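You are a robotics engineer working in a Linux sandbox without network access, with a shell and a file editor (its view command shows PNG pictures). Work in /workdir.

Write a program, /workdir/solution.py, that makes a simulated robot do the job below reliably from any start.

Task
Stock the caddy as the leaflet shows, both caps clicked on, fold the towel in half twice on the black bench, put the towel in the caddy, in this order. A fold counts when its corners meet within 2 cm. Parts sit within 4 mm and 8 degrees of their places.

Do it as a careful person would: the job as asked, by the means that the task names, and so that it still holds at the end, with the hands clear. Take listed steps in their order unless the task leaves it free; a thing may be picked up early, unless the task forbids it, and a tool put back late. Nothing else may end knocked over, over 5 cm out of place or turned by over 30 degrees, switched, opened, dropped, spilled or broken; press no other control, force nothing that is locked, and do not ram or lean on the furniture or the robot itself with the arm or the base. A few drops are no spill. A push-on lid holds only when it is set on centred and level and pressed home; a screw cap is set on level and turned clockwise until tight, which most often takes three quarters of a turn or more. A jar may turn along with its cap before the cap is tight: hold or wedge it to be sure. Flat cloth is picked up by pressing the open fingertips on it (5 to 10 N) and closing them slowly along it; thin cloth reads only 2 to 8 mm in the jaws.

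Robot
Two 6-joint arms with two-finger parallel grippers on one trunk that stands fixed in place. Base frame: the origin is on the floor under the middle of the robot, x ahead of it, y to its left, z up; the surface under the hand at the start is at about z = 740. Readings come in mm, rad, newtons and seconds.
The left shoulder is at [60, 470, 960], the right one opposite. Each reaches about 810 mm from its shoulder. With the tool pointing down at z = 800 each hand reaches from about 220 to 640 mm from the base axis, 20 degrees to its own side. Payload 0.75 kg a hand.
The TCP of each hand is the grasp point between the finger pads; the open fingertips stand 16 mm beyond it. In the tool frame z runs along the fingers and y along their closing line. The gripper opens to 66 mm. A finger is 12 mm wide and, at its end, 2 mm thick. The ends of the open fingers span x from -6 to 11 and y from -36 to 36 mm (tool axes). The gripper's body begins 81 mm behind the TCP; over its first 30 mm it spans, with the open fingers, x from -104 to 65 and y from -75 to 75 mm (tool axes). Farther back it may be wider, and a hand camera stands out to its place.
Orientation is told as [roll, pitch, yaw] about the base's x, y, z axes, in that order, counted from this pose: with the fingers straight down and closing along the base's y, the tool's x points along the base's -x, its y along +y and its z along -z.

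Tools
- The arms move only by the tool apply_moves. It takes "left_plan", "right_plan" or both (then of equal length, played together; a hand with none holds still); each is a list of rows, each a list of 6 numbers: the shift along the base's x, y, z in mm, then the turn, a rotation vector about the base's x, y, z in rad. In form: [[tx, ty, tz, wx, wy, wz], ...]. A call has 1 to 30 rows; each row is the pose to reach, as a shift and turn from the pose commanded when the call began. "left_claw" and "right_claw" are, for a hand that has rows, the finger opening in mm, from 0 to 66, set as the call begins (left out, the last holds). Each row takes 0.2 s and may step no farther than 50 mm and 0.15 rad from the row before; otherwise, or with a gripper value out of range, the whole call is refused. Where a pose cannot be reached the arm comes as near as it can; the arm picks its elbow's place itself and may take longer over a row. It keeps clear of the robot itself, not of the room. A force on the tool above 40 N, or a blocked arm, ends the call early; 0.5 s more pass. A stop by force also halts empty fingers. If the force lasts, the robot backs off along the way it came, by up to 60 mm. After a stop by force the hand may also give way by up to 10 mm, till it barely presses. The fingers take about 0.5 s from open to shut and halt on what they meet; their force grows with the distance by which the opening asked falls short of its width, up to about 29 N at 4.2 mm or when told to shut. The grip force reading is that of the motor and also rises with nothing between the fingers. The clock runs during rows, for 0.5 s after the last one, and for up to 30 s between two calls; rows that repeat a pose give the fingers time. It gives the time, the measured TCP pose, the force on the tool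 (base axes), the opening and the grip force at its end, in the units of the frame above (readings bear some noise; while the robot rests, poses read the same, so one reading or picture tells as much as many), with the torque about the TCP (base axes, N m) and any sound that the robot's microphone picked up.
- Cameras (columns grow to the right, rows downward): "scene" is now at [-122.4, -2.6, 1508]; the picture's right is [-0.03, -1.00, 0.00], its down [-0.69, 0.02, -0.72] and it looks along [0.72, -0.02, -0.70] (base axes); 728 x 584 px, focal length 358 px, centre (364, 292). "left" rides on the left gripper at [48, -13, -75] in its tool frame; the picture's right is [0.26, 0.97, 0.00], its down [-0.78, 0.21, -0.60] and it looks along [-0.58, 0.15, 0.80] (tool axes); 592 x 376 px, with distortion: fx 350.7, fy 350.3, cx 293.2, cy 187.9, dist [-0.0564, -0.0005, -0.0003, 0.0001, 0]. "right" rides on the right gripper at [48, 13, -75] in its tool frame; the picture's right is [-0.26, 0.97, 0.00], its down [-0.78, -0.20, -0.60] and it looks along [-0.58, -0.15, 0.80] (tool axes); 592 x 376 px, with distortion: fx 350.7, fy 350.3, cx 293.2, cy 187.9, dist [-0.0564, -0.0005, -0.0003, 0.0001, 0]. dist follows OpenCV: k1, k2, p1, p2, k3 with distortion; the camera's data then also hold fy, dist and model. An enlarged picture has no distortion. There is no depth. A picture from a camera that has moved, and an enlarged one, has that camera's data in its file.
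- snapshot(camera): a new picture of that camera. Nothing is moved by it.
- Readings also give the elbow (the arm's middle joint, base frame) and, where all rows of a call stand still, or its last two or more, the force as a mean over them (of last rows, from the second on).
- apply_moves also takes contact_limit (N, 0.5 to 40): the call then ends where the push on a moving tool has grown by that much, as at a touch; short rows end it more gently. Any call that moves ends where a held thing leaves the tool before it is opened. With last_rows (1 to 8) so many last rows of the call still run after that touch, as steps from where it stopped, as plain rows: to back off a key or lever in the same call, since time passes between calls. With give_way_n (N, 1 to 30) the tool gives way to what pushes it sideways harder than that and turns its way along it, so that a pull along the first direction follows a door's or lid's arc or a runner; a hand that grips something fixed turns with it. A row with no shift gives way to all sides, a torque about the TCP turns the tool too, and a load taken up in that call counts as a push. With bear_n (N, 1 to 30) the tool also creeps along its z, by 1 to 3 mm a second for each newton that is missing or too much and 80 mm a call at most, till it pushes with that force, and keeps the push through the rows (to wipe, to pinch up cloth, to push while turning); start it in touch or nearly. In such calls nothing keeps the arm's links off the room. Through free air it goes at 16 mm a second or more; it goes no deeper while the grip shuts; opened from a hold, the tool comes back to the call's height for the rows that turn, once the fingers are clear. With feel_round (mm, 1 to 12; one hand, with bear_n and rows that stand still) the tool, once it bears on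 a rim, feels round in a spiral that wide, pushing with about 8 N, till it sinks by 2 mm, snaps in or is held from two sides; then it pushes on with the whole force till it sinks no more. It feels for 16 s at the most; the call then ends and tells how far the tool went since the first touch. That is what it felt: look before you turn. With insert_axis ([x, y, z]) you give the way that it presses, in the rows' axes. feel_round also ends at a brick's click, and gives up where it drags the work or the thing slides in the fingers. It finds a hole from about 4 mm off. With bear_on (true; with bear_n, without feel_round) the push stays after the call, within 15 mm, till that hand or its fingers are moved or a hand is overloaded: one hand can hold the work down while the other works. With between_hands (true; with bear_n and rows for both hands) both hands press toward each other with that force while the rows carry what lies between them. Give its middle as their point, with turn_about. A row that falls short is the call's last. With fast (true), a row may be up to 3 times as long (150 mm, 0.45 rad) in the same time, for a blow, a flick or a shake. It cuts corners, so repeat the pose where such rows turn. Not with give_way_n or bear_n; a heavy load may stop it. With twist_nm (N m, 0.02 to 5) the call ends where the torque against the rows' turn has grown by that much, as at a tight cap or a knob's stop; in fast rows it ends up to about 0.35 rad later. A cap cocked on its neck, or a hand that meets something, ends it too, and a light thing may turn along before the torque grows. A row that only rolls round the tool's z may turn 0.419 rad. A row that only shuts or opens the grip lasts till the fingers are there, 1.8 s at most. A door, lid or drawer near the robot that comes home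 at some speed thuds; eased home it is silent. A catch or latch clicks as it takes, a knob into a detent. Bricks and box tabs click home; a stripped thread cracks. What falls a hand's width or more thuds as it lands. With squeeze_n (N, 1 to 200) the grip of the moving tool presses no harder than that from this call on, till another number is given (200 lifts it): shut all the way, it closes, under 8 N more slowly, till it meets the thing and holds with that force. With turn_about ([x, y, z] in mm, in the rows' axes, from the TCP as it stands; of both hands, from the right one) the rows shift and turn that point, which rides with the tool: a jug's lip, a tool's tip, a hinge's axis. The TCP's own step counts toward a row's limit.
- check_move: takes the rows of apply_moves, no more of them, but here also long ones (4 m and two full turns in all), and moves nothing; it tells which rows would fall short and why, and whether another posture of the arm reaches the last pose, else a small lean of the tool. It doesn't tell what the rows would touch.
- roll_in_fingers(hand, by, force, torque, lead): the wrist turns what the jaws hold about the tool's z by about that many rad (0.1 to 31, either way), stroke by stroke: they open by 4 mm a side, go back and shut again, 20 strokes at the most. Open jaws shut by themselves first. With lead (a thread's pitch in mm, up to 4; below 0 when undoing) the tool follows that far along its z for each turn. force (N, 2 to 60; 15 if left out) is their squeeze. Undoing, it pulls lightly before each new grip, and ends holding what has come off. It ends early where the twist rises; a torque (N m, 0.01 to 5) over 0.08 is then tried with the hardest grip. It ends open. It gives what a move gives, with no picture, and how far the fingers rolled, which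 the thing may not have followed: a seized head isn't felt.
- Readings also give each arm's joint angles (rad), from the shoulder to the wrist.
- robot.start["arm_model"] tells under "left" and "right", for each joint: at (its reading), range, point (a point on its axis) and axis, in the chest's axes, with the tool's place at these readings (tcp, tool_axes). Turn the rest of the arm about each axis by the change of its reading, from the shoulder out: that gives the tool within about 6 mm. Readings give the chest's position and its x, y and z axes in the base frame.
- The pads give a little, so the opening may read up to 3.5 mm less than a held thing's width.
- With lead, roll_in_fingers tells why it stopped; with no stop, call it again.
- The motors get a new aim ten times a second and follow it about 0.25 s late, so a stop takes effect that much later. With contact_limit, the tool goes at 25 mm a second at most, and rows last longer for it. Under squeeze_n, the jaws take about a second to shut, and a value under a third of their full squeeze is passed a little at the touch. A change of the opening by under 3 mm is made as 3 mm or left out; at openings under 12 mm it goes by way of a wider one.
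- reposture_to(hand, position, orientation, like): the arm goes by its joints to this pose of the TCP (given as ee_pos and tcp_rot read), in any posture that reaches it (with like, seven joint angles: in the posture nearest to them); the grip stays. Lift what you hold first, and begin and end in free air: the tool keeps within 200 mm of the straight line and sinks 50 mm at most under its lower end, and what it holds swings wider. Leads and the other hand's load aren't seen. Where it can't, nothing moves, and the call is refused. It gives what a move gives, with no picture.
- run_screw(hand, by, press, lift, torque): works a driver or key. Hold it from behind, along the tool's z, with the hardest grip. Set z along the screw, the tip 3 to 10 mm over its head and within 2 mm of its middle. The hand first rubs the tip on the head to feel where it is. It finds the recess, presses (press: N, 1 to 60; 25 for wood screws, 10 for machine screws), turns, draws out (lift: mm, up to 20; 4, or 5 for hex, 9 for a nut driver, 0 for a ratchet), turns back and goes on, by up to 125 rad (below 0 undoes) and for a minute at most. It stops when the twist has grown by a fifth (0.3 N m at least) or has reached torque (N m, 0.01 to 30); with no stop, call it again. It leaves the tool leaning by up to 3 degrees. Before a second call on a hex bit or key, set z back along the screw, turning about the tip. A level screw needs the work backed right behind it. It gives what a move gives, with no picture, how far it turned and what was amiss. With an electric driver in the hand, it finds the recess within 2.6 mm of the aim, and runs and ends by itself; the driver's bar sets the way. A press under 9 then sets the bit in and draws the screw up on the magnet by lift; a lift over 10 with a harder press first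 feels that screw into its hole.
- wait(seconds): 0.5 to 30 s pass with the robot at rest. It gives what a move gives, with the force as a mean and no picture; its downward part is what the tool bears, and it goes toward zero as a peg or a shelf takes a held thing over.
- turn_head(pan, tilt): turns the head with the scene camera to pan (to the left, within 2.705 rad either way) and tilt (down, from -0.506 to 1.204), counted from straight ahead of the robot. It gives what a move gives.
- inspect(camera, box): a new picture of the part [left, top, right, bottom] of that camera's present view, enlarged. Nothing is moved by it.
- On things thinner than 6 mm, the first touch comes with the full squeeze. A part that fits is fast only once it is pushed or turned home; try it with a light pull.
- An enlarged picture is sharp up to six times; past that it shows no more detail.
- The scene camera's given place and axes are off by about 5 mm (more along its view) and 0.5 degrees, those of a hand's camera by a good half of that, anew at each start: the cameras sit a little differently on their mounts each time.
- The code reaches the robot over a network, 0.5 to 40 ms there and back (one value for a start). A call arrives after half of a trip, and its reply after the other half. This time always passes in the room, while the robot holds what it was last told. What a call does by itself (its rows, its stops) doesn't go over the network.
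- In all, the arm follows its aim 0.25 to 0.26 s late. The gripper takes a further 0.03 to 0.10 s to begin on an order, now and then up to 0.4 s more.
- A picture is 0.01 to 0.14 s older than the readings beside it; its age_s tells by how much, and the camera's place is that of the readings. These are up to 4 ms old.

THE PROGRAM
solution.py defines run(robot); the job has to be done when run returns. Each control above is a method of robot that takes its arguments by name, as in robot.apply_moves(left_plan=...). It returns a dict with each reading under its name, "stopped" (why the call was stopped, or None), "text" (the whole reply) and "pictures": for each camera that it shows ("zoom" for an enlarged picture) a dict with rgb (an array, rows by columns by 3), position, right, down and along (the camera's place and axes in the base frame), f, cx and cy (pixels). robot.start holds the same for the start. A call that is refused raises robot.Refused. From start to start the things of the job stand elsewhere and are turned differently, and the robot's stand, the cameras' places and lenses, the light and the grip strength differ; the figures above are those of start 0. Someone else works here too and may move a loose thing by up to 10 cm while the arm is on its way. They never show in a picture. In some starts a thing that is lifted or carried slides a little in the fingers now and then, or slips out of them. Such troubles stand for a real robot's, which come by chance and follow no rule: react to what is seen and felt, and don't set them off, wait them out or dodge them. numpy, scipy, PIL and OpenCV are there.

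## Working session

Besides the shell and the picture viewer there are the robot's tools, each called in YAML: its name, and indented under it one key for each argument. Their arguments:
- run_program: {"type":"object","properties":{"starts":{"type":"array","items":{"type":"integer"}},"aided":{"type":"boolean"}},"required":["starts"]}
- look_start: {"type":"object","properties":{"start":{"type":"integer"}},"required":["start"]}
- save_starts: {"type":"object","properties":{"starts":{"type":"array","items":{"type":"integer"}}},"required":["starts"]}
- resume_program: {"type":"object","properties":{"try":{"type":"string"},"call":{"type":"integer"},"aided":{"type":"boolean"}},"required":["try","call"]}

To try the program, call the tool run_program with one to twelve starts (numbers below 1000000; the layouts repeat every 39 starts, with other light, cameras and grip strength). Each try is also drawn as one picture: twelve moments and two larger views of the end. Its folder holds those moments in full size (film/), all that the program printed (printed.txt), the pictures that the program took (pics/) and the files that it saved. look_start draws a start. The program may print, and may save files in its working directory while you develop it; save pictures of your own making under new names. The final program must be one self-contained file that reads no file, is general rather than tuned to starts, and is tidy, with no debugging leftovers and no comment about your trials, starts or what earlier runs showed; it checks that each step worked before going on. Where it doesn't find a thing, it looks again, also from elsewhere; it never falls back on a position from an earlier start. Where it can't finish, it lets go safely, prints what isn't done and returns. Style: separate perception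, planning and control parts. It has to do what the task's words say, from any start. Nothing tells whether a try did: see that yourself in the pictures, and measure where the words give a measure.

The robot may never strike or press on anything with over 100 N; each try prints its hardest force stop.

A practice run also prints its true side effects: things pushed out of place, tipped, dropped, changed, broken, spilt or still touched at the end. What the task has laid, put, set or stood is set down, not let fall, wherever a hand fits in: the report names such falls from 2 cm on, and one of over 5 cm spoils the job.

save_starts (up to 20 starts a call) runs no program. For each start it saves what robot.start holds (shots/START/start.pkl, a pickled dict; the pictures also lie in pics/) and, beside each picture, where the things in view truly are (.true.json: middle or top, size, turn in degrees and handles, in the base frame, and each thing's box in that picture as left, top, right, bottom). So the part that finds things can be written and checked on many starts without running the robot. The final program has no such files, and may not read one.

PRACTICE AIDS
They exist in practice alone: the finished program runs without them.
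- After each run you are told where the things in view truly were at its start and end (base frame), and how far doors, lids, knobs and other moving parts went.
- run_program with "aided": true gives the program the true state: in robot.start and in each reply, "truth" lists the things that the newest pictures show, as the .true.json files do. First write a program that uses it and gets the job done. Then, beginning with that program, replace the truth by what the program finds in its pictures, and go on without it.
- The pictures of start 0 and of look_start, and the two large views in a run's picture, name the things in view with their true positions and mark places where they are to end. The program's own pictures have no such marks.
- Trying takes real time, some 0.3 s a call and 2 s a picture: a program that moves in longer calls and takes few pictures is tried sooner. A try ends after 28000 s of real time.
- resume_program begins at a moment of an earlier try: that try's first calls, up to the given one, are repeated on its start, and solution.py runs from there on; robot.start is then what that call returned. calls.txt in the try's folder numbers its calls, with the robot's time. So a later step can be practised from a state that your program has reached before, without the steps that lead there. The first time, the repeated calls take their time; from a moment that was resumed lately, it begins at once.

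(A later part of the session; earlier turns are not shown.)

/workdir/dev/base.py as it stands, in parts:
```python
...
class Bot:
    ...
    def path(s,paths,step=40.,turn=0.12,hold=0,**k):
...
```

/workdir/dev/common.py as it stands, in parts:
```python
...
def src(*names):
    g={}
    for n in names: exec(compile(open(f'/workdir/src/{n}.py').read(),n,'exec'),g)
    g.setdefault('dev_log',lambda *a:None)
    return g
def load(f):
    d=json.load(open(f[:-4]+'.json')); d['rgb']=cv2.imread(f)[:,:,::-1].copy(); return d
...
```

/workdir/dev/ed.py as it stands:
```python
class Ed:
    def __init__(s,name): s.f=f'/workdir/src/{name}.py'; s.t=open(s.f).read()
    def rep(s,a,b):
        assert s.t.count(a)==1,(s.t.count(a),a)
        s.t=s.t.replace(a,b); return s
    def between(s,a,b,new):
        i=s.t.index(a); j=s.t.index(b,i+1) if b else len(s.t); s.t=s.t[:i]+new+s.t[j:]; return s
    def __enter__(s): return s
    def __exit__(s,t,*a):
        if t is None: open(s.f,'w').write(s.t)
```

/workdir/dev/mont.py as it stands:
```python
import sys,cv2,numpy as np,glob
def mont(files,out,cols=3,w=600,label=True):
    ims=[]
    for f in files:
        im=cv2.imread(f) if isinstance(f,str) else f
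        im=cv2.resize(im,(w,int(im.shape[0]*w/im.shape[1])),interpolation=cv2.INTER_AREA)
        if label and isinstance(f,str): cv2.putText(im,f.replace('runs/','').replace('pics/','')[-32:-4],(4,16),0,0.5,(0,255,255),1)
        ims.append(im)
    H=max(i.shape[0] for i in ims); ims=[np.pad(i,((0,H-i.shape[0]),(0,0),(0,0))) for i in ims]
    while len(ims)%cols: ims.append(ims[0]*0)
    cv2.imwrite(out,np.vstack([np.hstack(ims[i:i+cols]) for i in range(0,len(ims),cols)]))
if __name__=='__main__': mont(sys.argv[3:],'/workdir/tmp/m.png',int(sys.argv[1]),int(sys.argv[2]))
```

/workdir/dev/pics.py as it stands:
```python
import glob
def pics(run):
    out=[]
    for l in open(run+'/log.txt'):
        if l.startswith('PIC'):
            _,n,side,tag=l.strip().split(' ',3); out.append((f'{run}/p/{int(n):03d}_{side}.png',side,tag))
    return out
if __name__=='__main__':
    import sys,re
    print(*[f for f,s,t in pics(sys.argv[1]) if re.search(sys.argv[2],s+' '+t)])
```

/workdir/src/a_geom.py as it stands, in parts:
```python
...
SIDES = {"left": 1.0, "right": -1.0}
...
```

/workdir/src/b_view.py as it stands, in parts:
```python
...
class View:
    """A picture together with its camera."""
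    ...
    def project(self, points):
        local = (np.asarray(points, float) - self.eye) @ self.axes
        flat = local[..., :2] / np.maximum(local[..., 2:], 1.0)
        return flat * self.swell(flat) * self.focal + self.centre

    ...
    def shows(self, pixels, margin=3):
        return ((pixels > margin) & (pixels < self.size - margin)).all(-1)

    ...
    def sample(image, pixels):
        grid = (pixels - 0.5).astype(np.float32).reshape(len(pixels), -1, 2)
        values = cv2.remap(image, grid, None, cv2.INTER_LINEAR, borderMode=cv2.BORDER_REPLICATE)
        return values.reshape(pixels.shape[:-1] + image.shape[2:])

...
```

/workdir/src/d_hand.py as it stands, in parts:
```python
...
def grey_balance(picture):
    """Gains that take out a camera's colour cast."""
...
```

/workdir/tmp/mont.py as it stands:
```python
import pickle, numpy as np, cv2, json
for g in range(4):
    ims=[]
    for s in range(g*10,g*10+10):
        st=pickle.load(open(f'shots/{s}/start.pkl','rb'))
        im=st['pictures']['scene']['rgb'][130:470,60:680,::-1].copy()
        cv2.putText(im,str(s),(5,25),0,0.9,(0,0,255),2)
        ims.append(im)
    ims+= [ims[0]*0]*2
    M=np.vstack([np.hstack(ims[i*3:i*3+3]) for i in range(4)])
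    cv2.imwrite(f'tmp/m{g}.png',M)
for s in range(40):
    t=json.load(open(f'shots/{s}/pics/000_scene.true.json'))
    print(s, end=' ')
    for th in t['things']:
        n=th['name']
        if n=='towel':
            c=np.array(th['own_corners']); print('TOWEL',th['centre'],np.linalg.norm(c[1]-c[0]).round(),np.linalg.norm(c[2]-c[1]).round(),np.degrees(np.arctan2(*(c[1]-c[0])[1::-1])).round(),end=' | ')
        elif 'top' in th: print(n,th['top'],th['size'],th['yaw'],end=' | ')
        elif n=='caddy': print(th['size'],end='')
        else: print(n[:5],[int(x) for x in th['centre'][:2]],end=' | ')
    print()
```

```bash
cd /workdir; tail -n 12 runs/049_start66/log.txt | cut -c1-250; ls runs/049_start66/p; echo; grep -n "RES\|edge\|pressed\|towel" runs/049_start1/log.txt | cut -c1-330; python3 dev/mont.py 2 728 $(ls runs/049_start66/p/*zoom.png | tail -1) $(ls runs/049_start66/p/*scene.png | tail -1) $(ls runs/049_start1/p/*zoom.png | tail -3)
```

```text
 # 10 17.1 apply L [344.0, 333.2, 775.1] F [1.3, 0.2, 1.0] op 0.0 {'left_claw': 0.0} 
 # 11 20.4 apply L [407.1, 513.0, 765.3] F [2.6, -0.1, 2.5] op 0.0  
 # 12 21.5 apply L [405.4, 513.0, 764.4] F [-0.7, -1.6, 1.9] op 66.0 {'left_claw': 66.0} 
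 # 13 23.1 apply L [409.4, 515.3, 844.4] F [1.8, -0.4, -3.9] op 66.0  
 # 15 26.0 apply L [368.0, 333.7, 766.5] F [1.7, 0.0, 2.5] op 66.0 {'left_claw': 66} 
 # 16 27.6 apply L [368.1, 333.2, 766.3] F [2.4, -0.2, 6.5] op 52.0 {'left_claw': 0.0} 
 # 17 31.2 apply L [464.2, 513.3, 765.9] F [-2.2, -0.1, 11.0] op 52.0  
 # 18 32.9 apply L [463.1, 512.8, 766.0] F [-4.0, -1.7, 0.6] op 66.0 {'left_claw': 66.0} 
 # 19 34.5 apply L [468.6, 514.5, 838.3] F [-1.2, -1.0, -5.1] op 66.0  
 # 21 35.2 repos L [467.9, 517.3, 838.7] F [1.0, -0.6, -3.5] op 66.0 {'hand': 'left'} 
 # 22 37.6 apply L [339.4, 479.3, 1030.9] F [3.6, 1.4, 0.4] op 66.0  
 # 23 40.5 apply R [340.4, -479.7, 1029.9] F [-6.3, 1.5, -4.6] op 66.0  
003_scene.json
003_scene.png
014_scene.json
014_scene.png
020_scene.json
020_scene.png
024_zoom.json
024_zoom.png

2:RES 1.1 1.1 0.8
30:towel [416.1, -25.5, 746.0] 412.3 310.8 0.99 corners [273.4, 188.0] [257.4, -214.7] [548.8, -234.3] [566.3, 163.6] true [[274.0, 190.0, 743.0], [261.0, -212.0, 743.0], [557.0, -231.0, 743.0], [571.0, 170.0, 743.0]]
32:towel [416.1, -25.5, 746.0] 412.3 310.8 0.99 corners [273.4, 188.0] [257.4, -214.7] [547.6, -235.1] [566.3, 163.6] true [[274.0, 190.0, 743.0], [261.0, -212.0, 743.0], [557.0, -231.0, 743.0], [571.0, 170.0, 743.0]]
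35:edge left [271.1, 161.7, 746.0] d 3.22
36:edge right [257.0, -180.8, 746.0] d 3.22
37:RES sh -3.2 -3.2
41:edge left [419.9, 171.5, 746.0] d -3.49
42:edge right [405.2, -223.9, 746.0] d -3.29
47:pressed [3.24, -2.74, -3.3] [2.75, 2.14, -3.5]
51:RES op 8.7 4.2
63:RES FAIL 58 the fingers did not catch the towel cleanly
66:towel [411.6, -28.8, 746.0] 411.2 269.9 0.84 corners [288.6, 181.8] [276.8, -215.7] [527.6, -228.4] [526.6, 167.8] true [[289.0, 184.0, 743.0], [281.0, -213.0, 743.0], [534.0, -227.0, 743.0], [532.0, 173.0, 743.0]]
71:edge left [534.9, 140.3, 746.0] d 0.32
72:edge right [536.6, -195.3, 746.0] d 0.86
73:RES sh 0.3 0.9
78:RES FAIL 71 the towel's edge is not where it should be
```

View /workdir/tmp/m.png

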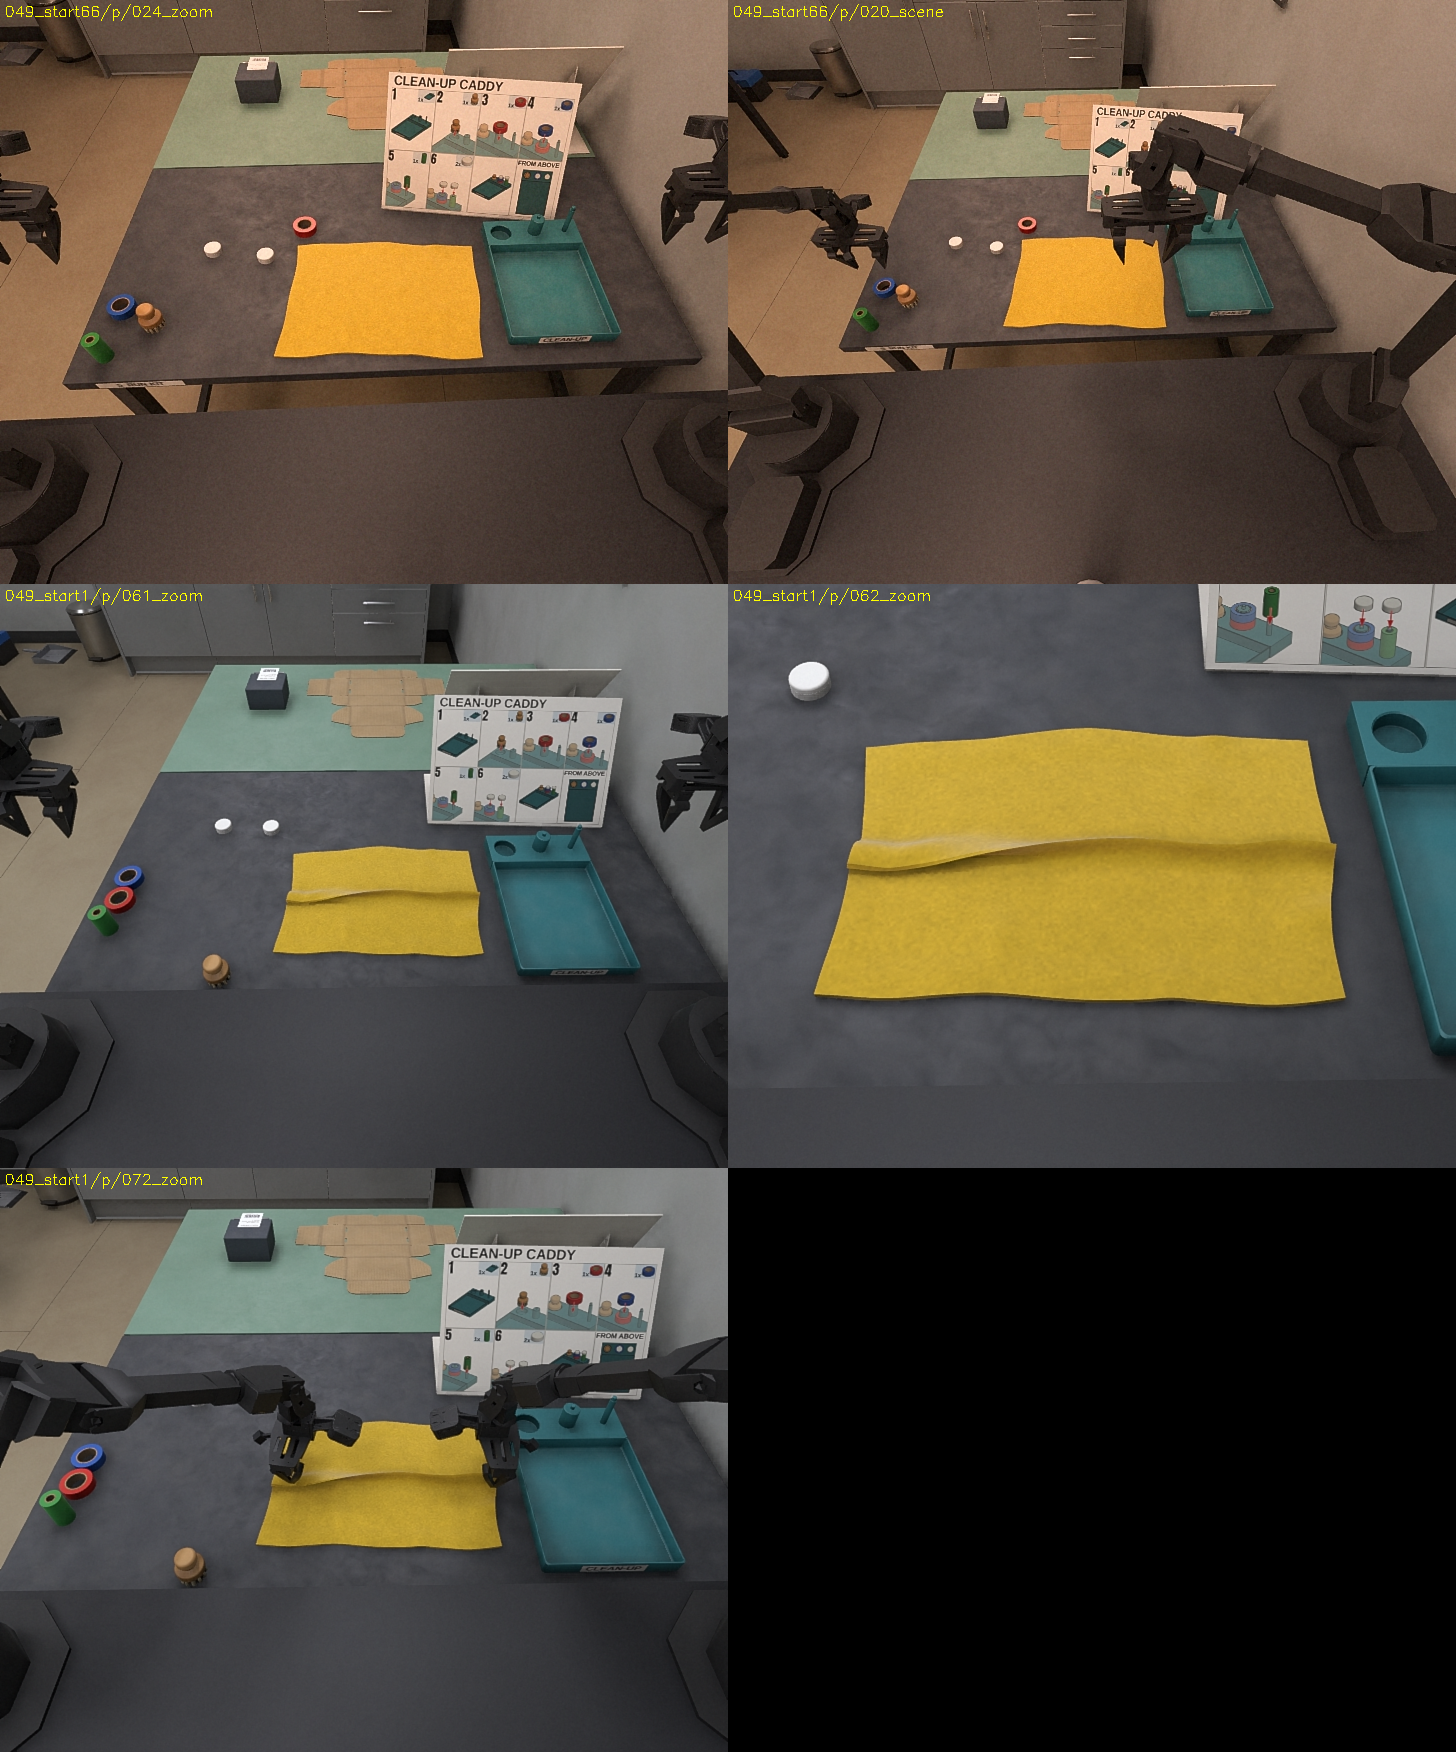

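```bash
cd /workdir; cat src/b_view.py src/d_hand.py; cat dev/common.py; ls shots | wc -l
```

```text
# ======================================================================
# Perception
# ======================================================================

class View:
    """A picture together with its camera."""

    def __init__(self, picture, balance=(1.0, 1.0, 1.0)):
        self.eye = np.array(picture["position"], float)
        self.axes = turn(turn_of(np.array([picture["right"], picture["down"], picture["along"]], float).T))
        self.focal = vec(picture["f"], picture.get("fy", picture["f"]))
        self.centre = vec(picture["cx"], picture["cy"])
        self.bend = np.array(picture.get("dist", [0.0, 0.0]), float)[:2]
        self.size = np.array(picture["rgb"].shape[1::-1])
        self.rgb = cv2.GaussianBlur(picture["rgb"].astype(np.float32) * np.float32(balance), (0, 0), 0.8)
        self.tones = np.sqrt(self.rgb + 4)
        self.hue, self.saturation, self.value = cv2.split(cv2.cvtColor(self.rgb, cv2.COLOR_RGB2HSV))
        self.hidden = np.zeros(self.hue.shape, np.float32)

    def swell(self, flat):
        square = np.minimum((flat ** 2).sum(-1, keepdims=True), 2.5)
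        return 1 + self.bend[0] * square + self.bend[1] * square ** 2

    def project(self, points):
        local = (np.asarray(points, float) - self.eye) @ self.axes
        flat = local[..., :2] / np.maximum(local[..., 2:], 1.0)
        return flat * self.swell(flat) * self.focal + self.centre

    def rays(self, pixels):
        flat = bent = (np.asarray(pixels, float) - self.centre) / self.focal
        for _ in range(4):
            flat = bent / self.swell(flat)
        return np.concatenate([flat, np.ones_like(flat[..., :1])], -1) @ self.axes.T

    def at_level(self, pixels, z):
        """Where the rays through these pixels meet a level plane."""
        rays = self.rays(pixels)
        return self.eye + rays * (z - self.eye[2]) / np.minimum(rays[..., 2:], -1e-3)

    def scale(self, point):
        """Pixels to a mm at this point."""
        return self.focal[0] / max((point - self.eye) @ self.axes[:, 2], 20.0)

    def shows(self, pixels, margin=3):
        return ((pixels > margin) & (pixels < self.size - margin)).all(-1)

    @staticmethod
    def sample(image, pixels):
        grid = (pixels - 0.5).astype(np.float32).reshape(len(pixels), -1, 2)
        values = cv2.remap(image, grid, None, cv2.INTER_LINEAR, borderMode=cv2.BORDER_REPLICATE)
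        return values.reshape(pixels.shape[:-1] + image.shape[2:])

    def tint(self, low, high, least_saturation, least_value=22.0):
        """From 0 to 1, how well each pixel's hue lies between low and high degrees."""
        away = np.abs((self.hue - (low + high) / 2 + 180) % 360 - 180) - (high - low) / 2
        return (np.clip(0.5 - away / 4, 0, 1) * np.clip(0.5 + (self.saturation - least_saturation) / 0.1, 0, 1)
                * np.clip(0.5 + (self.value - least_value) / 10, 0, 1))


def finger_corners(opening, side):
    """A finger's outline in the tool frame, as the hand camera sees it: outer edge, tip, inner edge."""
    corners = np.array([[15.4, 17.8, -20.0], [8.5, 0.5, 16.3], [-1.5, 0.15, 15.3], [-20.8, 5.7, -35.0]])
    return (corners + [0, opening / 2, 0]) * [1, side, 1]


def finger_edges(opening):
    runs = []
    for side in (-1, 1):
        corners = finger_corners(opening, side)[::side]
        runs += [edge_line(a, b, min(2.6, norm(b - a) / 7))[1:-1] for a, b in zip(corners, corners[1:])]
    return np.vstack(runs)


def find_mount(view, tool, opening):
    """Where the fingers appear in the tool frame: the error of the hand camera's given place."""
    edges, darkness = finger_edges(opening), -2 * np.log(view.value + 10)
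    rough, contrast = search_pose(view, edges, tool, (8, 8, 10), 1.3, darkness)
    pose, agreeing, seen = fit_pose(view, lambda eye: edges, rough, vec(48, 0, -75), (5, 4, 3, 3),
                                    [0.005] * 3 + [3.0] * 3, darkness)
    return tool.inverse() @ pose if contrast > 0.6 and agreeing > 0.6 * seen else None


def hide_fingers(view, tool, opening):
    for side in (-1, 1):
        outer, near, far, inner = finger_corners(opening, side)
        wedge = [outer, near, far, inner, inner + [0, 0, -12], inner + [5, 60 * side, -12], outer + [6, 45 * side, 0]]
        pixels = np.int32(view.project(tool(wedge)))
        cv2.fillPoly(view.hidden, [pixels], 1.0)
        cv2.polylines(view.hidden, [pixels], True, 1.0, 9)


def grey_balance(picture):
    """Gains that take out a camera's colour cast."""
    view = View(picture)
    greys = view.rgb[(view.saturation < 0.22) & (view.value > 35) & (view.value < 160)]
    if len(greys) < 500:
        return np.ones(3)
    grey = np.median(greys, 0)
    return np.clip(grey.mean() / grey, 0.88, 1.12)


import sys,json,glob,re,pickle,time
sys.path.insert(0,'/workdir/dev')
from mont import mont
from pics import pics
import numpy as np,cv2
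np.set_printoptions(precision=2,suppress=True,linewidth=200)
def src(*names):
    g={}
    for n in names: exec(compile(open(f'/workdir/src/{n}.py').read(),n,'exec'),g)
    g.setdefault('dev_log',lambda *a:None)
    return g
def load(f):
    d=json.load(open(f[:-4]+'.json')); d['rgb']=cv2.imread(f)[:,:,::-1].copy(); return d
def dots(v,P,im=None,col=(0,255,255),sc=2,px=False):
    if im is None: im=cv2.resize(np.clip(v.rgb[:,:,::-1]*1.3,0,255).astype(np.uint8),None,fx=sc,fy=sc,interpolation=cv2.INTER_CUBIC)
    for u in (P if px else v.project(P)):
        if abs(u).max()<3000: cv2.circle(im,(int((u[0]*sc-.5)*16),int((u[1]*sc-.5)*16)),24,col,-1,cv2.LINE_AA,4)
    return im
def toolpose(g,d,s=None):
    s=s or d['camera']; rd=d['readings']; return g['Pose'](rd[s+'_ee_pos'],g['Rotation'].from_euler('xyz',rd[s+'_tcp_rot']).as_matrix()@g['TOOL_DOWN']),rd[s+'_opening']
_cal={}
def hview(g,f):
    run=f.split('/p/')[0]; d=load(f); s=d['camera']; st=int(run.split('start')[1].split('_')[0])
    if (run,s) not in _cal:
        try: S=pickle.load(open(f'/workdir/shots/{st}/start.pkl','rb')); bal=g['grey_balance'](S['pictures'][s])
        except Exception: bal=g['grey_balance'](d)
        m=None
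        if s!='scene':
            for f2,side,tag in pics(run):
                if side==s and m is None: d2=load(f2); m=g['find_mount'](g['View'](d2),*toolpose(g,d2))
        _cal[run,s]=bal,m
    bal,m=_cal[run,s]; v=g['View'](d,bal)
    if s!='scene':
        T,op=toolpose(g,d); fix=T@m.inverse()@T.inverse(); v.eye,v.axes=fix(v.eye),fix.axes@v.axes; g['hide_fingers'](v,T,op); v.tool=T
    v.d=d; v.file=f
    return v
40
```

save_starts:
  starts: [66,501,502,503,504,505,506,507,508,509,510,511,512,513,514,515,516,517,518,519]

```text
shots/66: start.pkl, pics/000_scene.true.json, pics/000_right.true.json, pics/000_left.true.json
shots/501: start.pkl, pics/000_scene.true.json, pics/000_right.true.json, pics/000_left.true.json
shots/502: start.pkl, pics/000_scene.true.json, pics/000_right.true.json, pics/000_left.true.json
shots/503: start.pkl, pics/000_scene.true.json, pics/000_right.true.json, pics/000_left.true.json
shots/504: start.pkl, pics/000_scene.true.json, pics/000_right.true.json, pics/000_left.true.json
shots/505: start.pkl, pics/000_scene.true.json, pics/000_right.true.json, pics/000_left.true.json
shots/506: start.pkl, pics/000_scene.true.json, pics/000_right.true.json, pics/000_left.true.json
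shots/507: start.pkl, pics/000_scene.true.json, pics/000_right.true.json, pics/000_left.true.json
shots/508: start.pkl, pics/000_scene.true.json, pics/000_right.true.json, pics/000_left.true.json
shots/509: start.pkl, pics/000_scene.true.json, pics/000_right.true.json, pics/000_left.true.json
shots/510: start.pkl, pics/000_scene.true.json, pics/000_right.true.json, pics/000_left.true.json
shots/511: start.pkl, pics/000_scene.true.json, pics/000_right.true.json, pics/000_left.true.json
shots/512: start.pkl, pics/000_scene.true.json, pics/000_right.true.json, pics/000_left.true.json
shots/513: start.pkl, pics/000_scene.true.json, pics/000_right.true.json, pics/000_left.true.json
shots/514: start.pkl, pics/000_scene.true.json, pics/000_right.true.json, pics/000_left.true.json
shots/515: start.pkl, pics/000_scene.true.json, pics/000_right.true.json, pics/000_left.true.json
shots/516: start.pkl, pics/000_scene.true.json, pics/000_right.true.json, pics/000_left.true.json
shots/517: start.pkl, pics/000_scene.true.json, pics/000_right.true.json, pics/000_left.true.json
shots/518: start.pkl, pics/000_scene.true.json, pics/000_right.true.json, pics/000_left.true.json
shots/519: start.pkl, pics/000_scene.true.json, pics/000_right.true.json, pics/000_left.true.json
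```

save_starts:
  starts: [520,521,522,523,524,525,526,527,528,529,530,531,532,533,534,535,536,537,538,539]

```text
shots/520: start.pkl, pics/000_scene.true.json, pics/000_right.true.json, pics/000_left.true.json
shots/521: start.pkl, pics/000_scene.true.json, pics/000_right.true.json, pics/000_left.true.json
shots/522: start.pkl, pics/000_scene.true.json, pics/000_right.true.json, pics/000_left.true.json
shots/523: start.pkl, pics/000_scene.true.json, pics/000_right.true.json, pics/000_left.true.json
shots/524: start.pkl, pics/000_scene.true.json, pics/000_right.true.json, pics/000_left.true.json
shots/525: start.pkl, pics/000_scene.true.json, pics/000_right.true.json, pics/000_left.true.json
shots/526: start.pkl, pics/000_scene.true.json, pics/000_right.true.json, pics/000_left.true.json
shots/527: start.pkl, pics/000_scene.true.json, pics/000_right.true.json, pics/000_left.true.json
shots/528: start.pkl, pics/000_scene.true.json, pics/000_right.true.json, pics/000_left.true.json
shots/529: start.pkl, pics/000_scene.true.json, pics/000_right.true.json, pics/000_left.true.json
shots/530: start.pkl, pics/000_scene.true.json, pics/000_right.true.json, pics/000_left.true.json
shots/531: start.pkl, pics/000_scene.true.json, pics/000_right.true.json, pics/000_left.true.json
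shots/532: start.pkl, pics/000_scene.true.json, pics/000_right.true.json, pics/000_left.true.json
shots/533: start.pkl, pics/000_scene.true.json, pics/000_right.true.json, pics/000_left.true.json
shots/534: start.pkl, pics/000_scene.true.json, pics/000_right.true.json, pics/000_left.true.json
shots/535: start.pkl, pics/000_scene.true.json, pics/000_right.true.json, pics/000_left.true.json
shots/536: start.pkl, pics/000_scene.true.json, pics/000_right.true.json, pics/000_left.true.json
shots/537: start.pkl, pics/000_scene.true.json, pics/000_right.true.json, pics/000_left.true.json
shots/538: start.pkl, pics/000_scene.true.json, pics/000_right.true.json, pics/000_left.true.json
shots/539: start.pkl, pics/000_scene.true.json, pics/000_right.true.json, pics/000_left.true.json
```

save_starts:
  starts: [540,541,542,543,544,545,546,547,548,549,550,551,552,553,554,555,556,557,558,559]

```text
shots/540: start.pkl, pics/000_scene.true.json, pics/000_right.true.json, pics/000_left.true.json
shots/541: start.pkl, pics/000_scene.true.json, pics/000_right.true.json, pics/000_left.true.json
shots/542: start.pkl, pics/000_scene.true.json, pics/000_right.true.json, pics/000_left.true.json
shots/543: start.pkl, pics/000_scene.true.json, pics/000_right.true.json, pics/000_left.true.json
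shots/544: start.pkl, pics/000_scene.true.json, pics/000_right.true.json, pics/000_left.true.json
shots/545: start.pkl, pics/000_scene.true.json, pics/000_right.true.json, pics/000_left.true.json
shots/546: start.pkl, pics/000_scene.true.json, pics/000_right.true.json, pics/000_left.true.json
shots/547: start.pkl, pics/000_scene.true.json, pics/000_right.true.json, pics/000_left.true.json
shots/548: start.pkl, pics/000_scene.true.json, pics/000_right.true.json, pics/000_left.true.json
shots/549: start.pkl, pics/000_scene.true.json, pics/000_right.true.json, pics/000_left.true.json
shots/550: start.pkl, pics/000_scene.true.json, pics/000_right.true.json, pics/000_left.true.json
shots/551: start.pkl, pics/000_scene.true.json, pics/000_right.true.json, pics/000_left.true.json
shots/552: start.pkl, pics/000_scene.true.json, pics/000_right.true.json, pics/000_left.true.json
shots/553: start.pkl, pics/000_scene.true.json, pics/000_right.true.json, pics/000_left.true.json
shots/554: start.pkl, pics/000_scene.true.json, pics/000_right.true.json, pics/000_left.true.json
shots/555: start.pkl, pics/000_scene.true.json, pics/000_right.true.json, pics/000_left.true.json
shots/556: start.pkl, pics/000_scene.true.json, pics/000_right.true.json, pics/000_left.true.json
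shots/557: start.pkl, pics/000_scene.true.json, pics/000_right.true.json, pics/000_left.true.json
shots/558: start.pkl, pics/000_scene.true.json, pics/000_right.true.json, pics/000_left.true.json
shots/559: start.pkl, pics/000_scene.true.json, pics/000_right.true.json, pics/000_left.true.json
```

save_starts:
  starts: [560,561,562,563,564,565,566,567,568,569,570,571,572,573,574,575,576,577,578,579]

```text
shots/560: start.pkl, pics/000_scene.true.json, pics/000_right.true.json, pics/000_left.true.json
shots/561: start.pkl, pics/000_scene.true.json, pics/000_right.true.json, pics/000_left.true.json
shots/562: start.pkl, pics/000_scene.true.json, pics/000_right.true.json, pics/000_left.true.json
shots/563: start.pkl, pics/000_scene.true.json, pics/000_right.true.json, pics/000_left.true.json
shots/564: start.pkl, pics/000_scene.true.json, pics/000_right.true.json, pics/000_left.true.json
shots/565: start.pkl, pics/000_scene.true.json, pics/000_right.true.json, pics/000_left.true.json
shots/566: start.pkl, pics/000_scene.true.json, pics/000_right.true.json, pics/000_left.true.json
shots/567: start.pkl, pics/000_scene.true.json, pics/000_right.true.json, pics/000_left.true.json
shots/568: start.pkl, pics/000_scene.true.json, pics/000_right.true.json, pics/000_left.true.json
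shots/569: start.pkl, pics/000_scene.true.json, pics/000_right.true.json, pics/000_left.true.json
shots/570: start.pkl, pics/000_scene.true.json, pics/000_right.true.json, pics/000_left.true.json
shots/571: start.pkl, pics/000_scene.true.json, pics/000_right.true.json, pics/000_left.true.json
shots/572: start.pkl, pics/000_scene.true.json, pics/000_right.true.json, pics/000_left.true.json
shots/573: start.pkl, pics/000_scene.true.json, pics/000_right.true.json, pics/000_left.true.json
shots/574: start.pkl, pics/000_scene.true.json, pics/000_right.true.json, pics/000_left.true.json
shots/575: start.pkl, pics/000_scene.true.json, pics/000_right.true.json, pics/000_left.true.json
shots/576: start.pkl, pics/000_scene.true.json, pics/000_right.true.json, pics/000_left.true.json
shots/577: start.pkl, pics/000_scene.true.json, pics/000_right.true.json, pics/000_left.true.json
shots/578: start.pkl, pics/000_scene.true.json, pics/000_right.true.json, pics/000_left.true.json
shots/579: start.pkl, pics/000_scene.true.json, pics/000_right.true.json, pics/000_left.true.json
```

```bash
cd /workdir; cat dev/mont.py; python3 - <<'E'
import cv2,numpy as np,glob
S=[66]+list(range(501,580))
ims=[cv2.putText(cv2.resize(cv2.imread(f'shots/{s}/pics/000_scene.png'),(182,146),interpolation=cv2.INTER_AREA),str(s),(3,14),0,0.5,(0,255,255)) for s in S]
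cv2.imwrite('tmp/m.png',np.vstack([np.hstack(ims[i:i+10]) for i in range(0,80,10)]))
E
```

```text
import sys,cv2,numpy as np,glob
def mont(files,out,cols=3,w=600,label=True):
    ims=[]
    for f in files:
        im=cv2.imread(f) if isinstance(f,str) else f
        im=cv2.resize(im,(w,int(im.shape[0]*w/im.shape[1])),interpolation=cv2.INTER_AREA)
        if label and isinstance(f,str): cv2.putText(im,f.replace('runs/','').replace('pics/','')[-32:-4],(4,16),0,0.5,(0,255,255),1)
        ims.append(im)
    H=max(i.shape[0] for i in ims); ims=[np.pad(i,((0,H-i.shape[0]),(0,0),(0,0))) for i in ims]
    while len(ims)%cols: ims.append(ims[0]*0)
    cv2.imwrite(out,np.vstack([np.hstack(ims[i:i+cols]) for i in range(0,len(ims),cols)]))
if __name__=='__main__': mont(sys.argv[3:],'/workdir/tmp/m.png',int(sys.argv[1]),int(sys.argv[2]))
```

View /workdir/tmp/m.png

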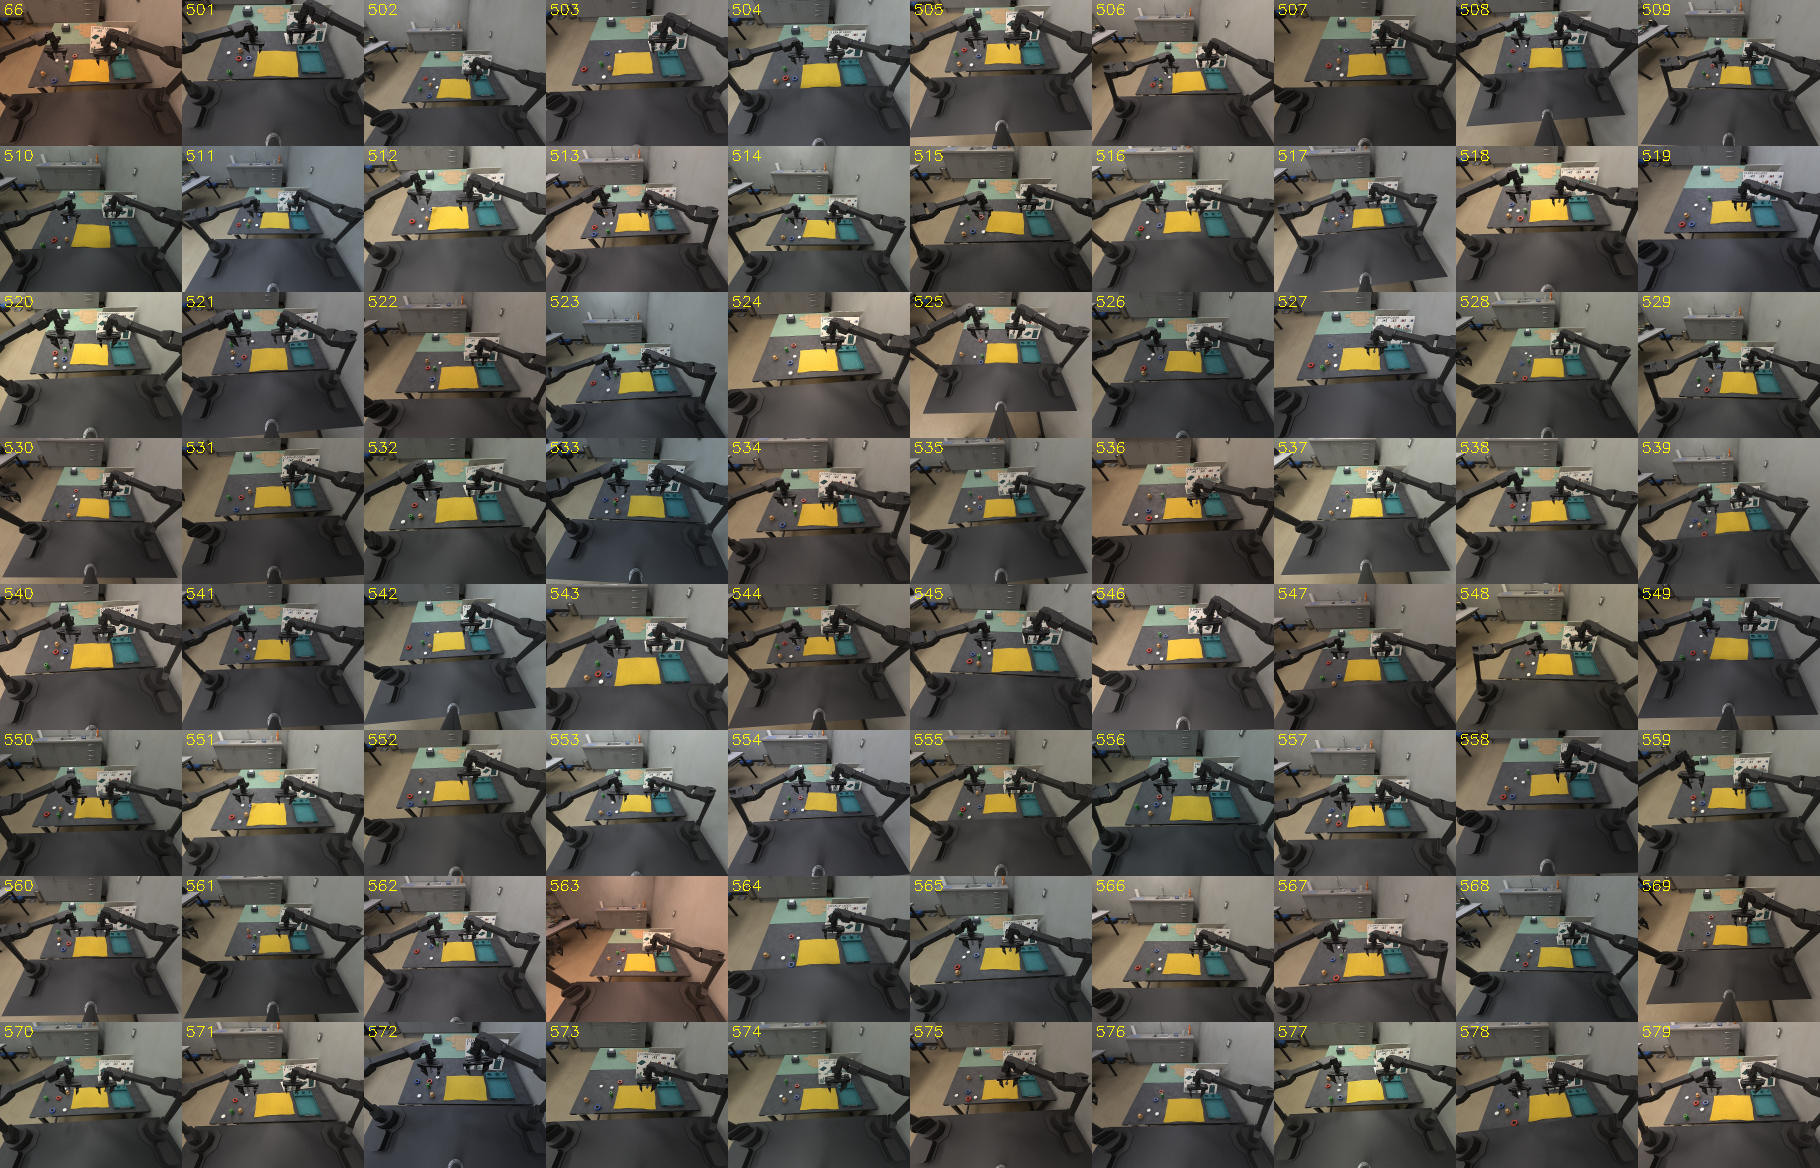

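```bash
cd /workdir; cat > tmp/e2.py <<'E'
import sys; sys.path.insert(0,'dev')
from ed import Ed
with Ed('d_hand') as e:
    e.between("def grey_balance(picture):",None,'''def grey_balance(picture, first=None):
    """Gains that take out the light's and the camera's colour cast.

    Without a first guess, most of the picture is taken to be grey; with one, they stay near it.
    """
    colours = View(picture).rgb[::3, ::3].reshape(-1, 3)
    colours = colours[(colours.mean(1) > 30) & (colours.max(1) < 200)]
    gains = np.median(colours.mean(1, keepdims=True) / (colours + 1), 0) if first is None else first
    start = gains
    for _ in range(3):
        evened = colours * gains
        greys = colours[(evened.min(1) > 0.8 * evened.max(1)) & (evened.max(1) < 160)]
        if len(greys) > 100:
            grey = np.median(greys, 0)
            gains = np.clip(grey.mean() / grey, 0.85 * start, 1.15 * start)
    return gains


''')
with Ed('f_eyes') as e:
    e.rep("""        self.balance = {name: grey_balance(picture) for name, picture in pictures.items()}
""","""        self.balance = {"scene": grey_balance(pictures["scene"])}
        self.balance.update({side: grey_balance(pictures[side], self.balance["scene"]) for side in SIDES})
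""")
E
python3 tmp/e2.py; cat > tmp/col.py <<'E'
import sys; sys.path.insert(0,'/workdir/dev')
from common import *
import os,collections
g=src('a_geom','b_view','c_fit','d_hand','e_things')
R=collections.defaultdict(list); G=[]
for s in sorted(int(x) for x in os.listdir('shots')):
    S=pickle.load(open(f'shots/{s}/start.pkl','rb')); b0=g['grey_balance'](S['pictures']['scene'])
    row=[s,b0]
    for c in ('scene','left','right'):
        b=b0 if c=='scene' else g['grey_balance'](S['pictures'][c],b0)
        if c!='scene': row.append(b/b0)
        v=g['View'](S['pictures'][c],b)
        T=json.load(open(f'shots/{s}/pics/000_{c}.true.json')); T=T if isinstance(T,list) else T['things']
        for t in T:
            if t['name']=='towel': C=np.array(t['own_corners']); P=np.array([(C[0]*(1-a)+C[1]*a)*(1-b_)+(C[3]*(1-a)+C[2]*a)*b_ for a in np.linspace(.15,.85,8) for b_ in np.linspace(.15,.85,8)])
            elif t['name']=='caddy' and 'top' in t: P=np.array(t['top'])+np.array([[x,y,0] for x in range(-60,70,20) for y in range(-60,70,20)])
            else: continue
            u=v.project(P); u=u[v.shows(u)]
            if len(u)<15: continue
            h,sa,va=[v.sample(im,u[:,None])[:,0] for im in (v.hue,v.saturation,v.value)]
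            k=(sa>0.25)&(va>25)
            if k.sum()<10: continue
            R[t['name'],c!='scene'].append((s,*np.percentile(h[k],[15,50,85]),np.median(sa[k]),np.median(va[k])))
    G.append(row)
G.sort(key=lambda r:r[1][0]/r[1][2])
for r in G[:4]+G[-4:]: print(*r)
D=np.array([x for r in G for x in r[2:]]); print(D.min(0),D.max(0),D.std(0))
for r in G:
    if max(abs(r[2]-1).max(),abs(r[3]-1).max())>0.12: print('far',*r)
for k,v in R.items():
    v=np.array(v); print(k,len(v)); v=v[np.argsort(v[:,2])]; print(v[:4]); print(v[-4:]); print('sat',np.sort(v[:,4])[:4],'val',np.sort(v[:,5])[[0,1,-2,-1]])
E
python3 tmp/col.py
```

```text
563 [0.83 1.05 1.19] [1.05 0.93 1.01] [1.13 0.95 0.9 ]
66 [0.83 1.04 1.19] [1.03 0.94 1.03] [1.13 0.97 0.88]
548 [0.92 0.98 1.11] [1.02 1.01 0.96] [1.1 1.  0.9]
536 [0.92 1.02 1.08] [0.92 0.97 1.15] [1.03 1.   0.97]
26 [1.05 1.02 0.94] [1.01 1.   0.99] [1.03 1.   0.98]
511 [1.07 1.01 0.93] [0.99 1.02 0.99] [1.03 1.01 0.97]
572 [1.07 1.02 0.92] [0.96 1.   1.04] [0.97 0.99 1.04]
533 [1.09 1.   0.92] [0.95 1.01 1.04] [0.92 1.01 1.08]
[0.86 0.93 0.88] [1.13 1.02 1.15] [0.05 0.01 0.05]
far 563 [0.83 1.05 1.19] [1.05 0.93 1.01] [1.13 0.95 0.9 ]
far 66 [0.83 1.04 1.19] [1.03 0.94 1.03] [1.13 0.97 0.88]
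far 536 [0.92 1.02 1.08] [0.92 0.97 1.15] [1.03 1.   0.97]
far 15 [0.93 0.99 1.09] [0.92 0.97 1.15] [1.02 1.   0.97]
far 569 [0.93 1.01 1.07] [0.9  0.97 1.15] [1. 1. 1.]
far 575 [0.94 1.01 1.05] [0.9  0.97 1.15] [1.06 0.99 0.96]
far 30 [0.95 1.02 1.04] [0.93 0.96 1.14] [1.06 0.99 0.95]
far 507 [0.96 1.01 1.03] [0.93 0.96 1.14] [1.07 0.99 0.94]
far 22 [0.97 0.99 1.04] [0.93 0.97 1.13] [1.06 0.96 0.98]
far 29 [0.97 1.   1.03] [0.91 0.97 1.15] [1.03 1.01 0.97]
far 531 [0.98 1.01 1.02] [0.9  0.97 1.15] [1.01 0.99 1.  ]
far 503 [0.99 1.02 1.  ] [0.87 0.97 1.15] [0.99 0.99 1.02]
far 576 [1.   1.01 0.99] [0.91 0.97 1.15] [1.07 0.99 0.95]
far 574 [1.02 0.98 1.  ] [0.92 0.98 1.11] [0.88 1.02 1.13]
far 1 [1.01 1.01 0.98] [0.86 0.98 1.15] [1.02 1.   0.98]
far 527 [1.01 1.01 0.98] [0.92 0.96 1.15] [1.04 1.   0.96]
far 568 [1.03 0.99 0.99] [0.89 0.98 1.15] [0.96 1.02 1.02]
('towel', False) 120
[[550.    45.01  45.36  45.6    0.7  188.38]
 [533.    45.18  45.37  45.51   0.73 186.2 ]
 [511.    45.19  45.39  45.55   0.7  226.08]
 [510.    45.29  45.46  45.62   0.74 180.69]]
[[577.    48.83  49.36  49.86   0.62 223.65]
 [524.    49.14  51.21  52.55   0.63 238.44]
 [ 18.    49.44  52.15  53.75   0.67 247.63]
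 [563.    57.38  59.13  60.02   0.63 210.12]]
sat [0.62 0.63 0.63 0.67] val [179.5  180.69 253.33 254.01]
('caddy', False) 120
[[518.   181.31 182.18 182.8    0.45 139.23]
 [572.   181.86 182.39 183.17   0.48 105.72]
 [520.   182.13 182.49 182.8    0.46 138.4 ]
 [504.   182.11 182.67 183.18   0.47 121.4 ]]
[[  7.   187.57 188.   188.48   0.5  134.75]
 [502.   187.42 188.05 188.82   0.51 112.45]
 [550.   188.07 188.72 189.05   0.5  109.12]
 [ 34.   188.97 189.6  190.14   0.51 118.99]]
sat [0.45 0.46 0.46 0.46] val [ 94.65  94.73 150.4  157.24]
('towel', True) 196
[[ 22.    41.82  42.11  42.36   0.77 203.79]
 [526.    42.74  43.07  43.61   0.75 176.62]
 [501.    43.74  43.98  44.15   0.76 202.51]
 [532.    41.29  44.11  44.44   0.74 209.98]]
[[563.    50.47  50.88  51.55   0.67 216.76]
 [ 66.    53.1   53.64  53.81   0.62 181.24]
 [506.    52.98  55.69  57.2    0.69 252.98]
 [537.    65.22  66.93  67.54   0.64 250.41]]
sat [0.62 0.64 0.65 0.66] val [144.7  156.83 259.25 261.39]
('caddy', True) 120
[[561.    35.2   39.16 183.42   0.28  34.66]
 [ 29.    36.42  39.29 183.19   0.36  32.18]
 [536.    36.68  39.56 182.97   0.39  36.48]
 [512.    36.57  39.7  182.52   0.31  43.36]]
[[ 22.   186.52 186.97 187.63   0.45 107.55]
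 [523.   185.92 187.05 187.68   0.5  135.13]
 [563.   190.34 191.91 192.4    0.54 137.45]
 [537.   194.16 194.74 195.25   0.54 191.73]]
sat [0.28 0.29 0.29 0.31] val [ 27.41  29.2  154.31 191.73]
```

```bash
cd /workdir; python3 dev/mont.py 4 450 shots/{537,506,563,66,503,1}/pics/000_{left,right}.png
```

```text
(no output)
```

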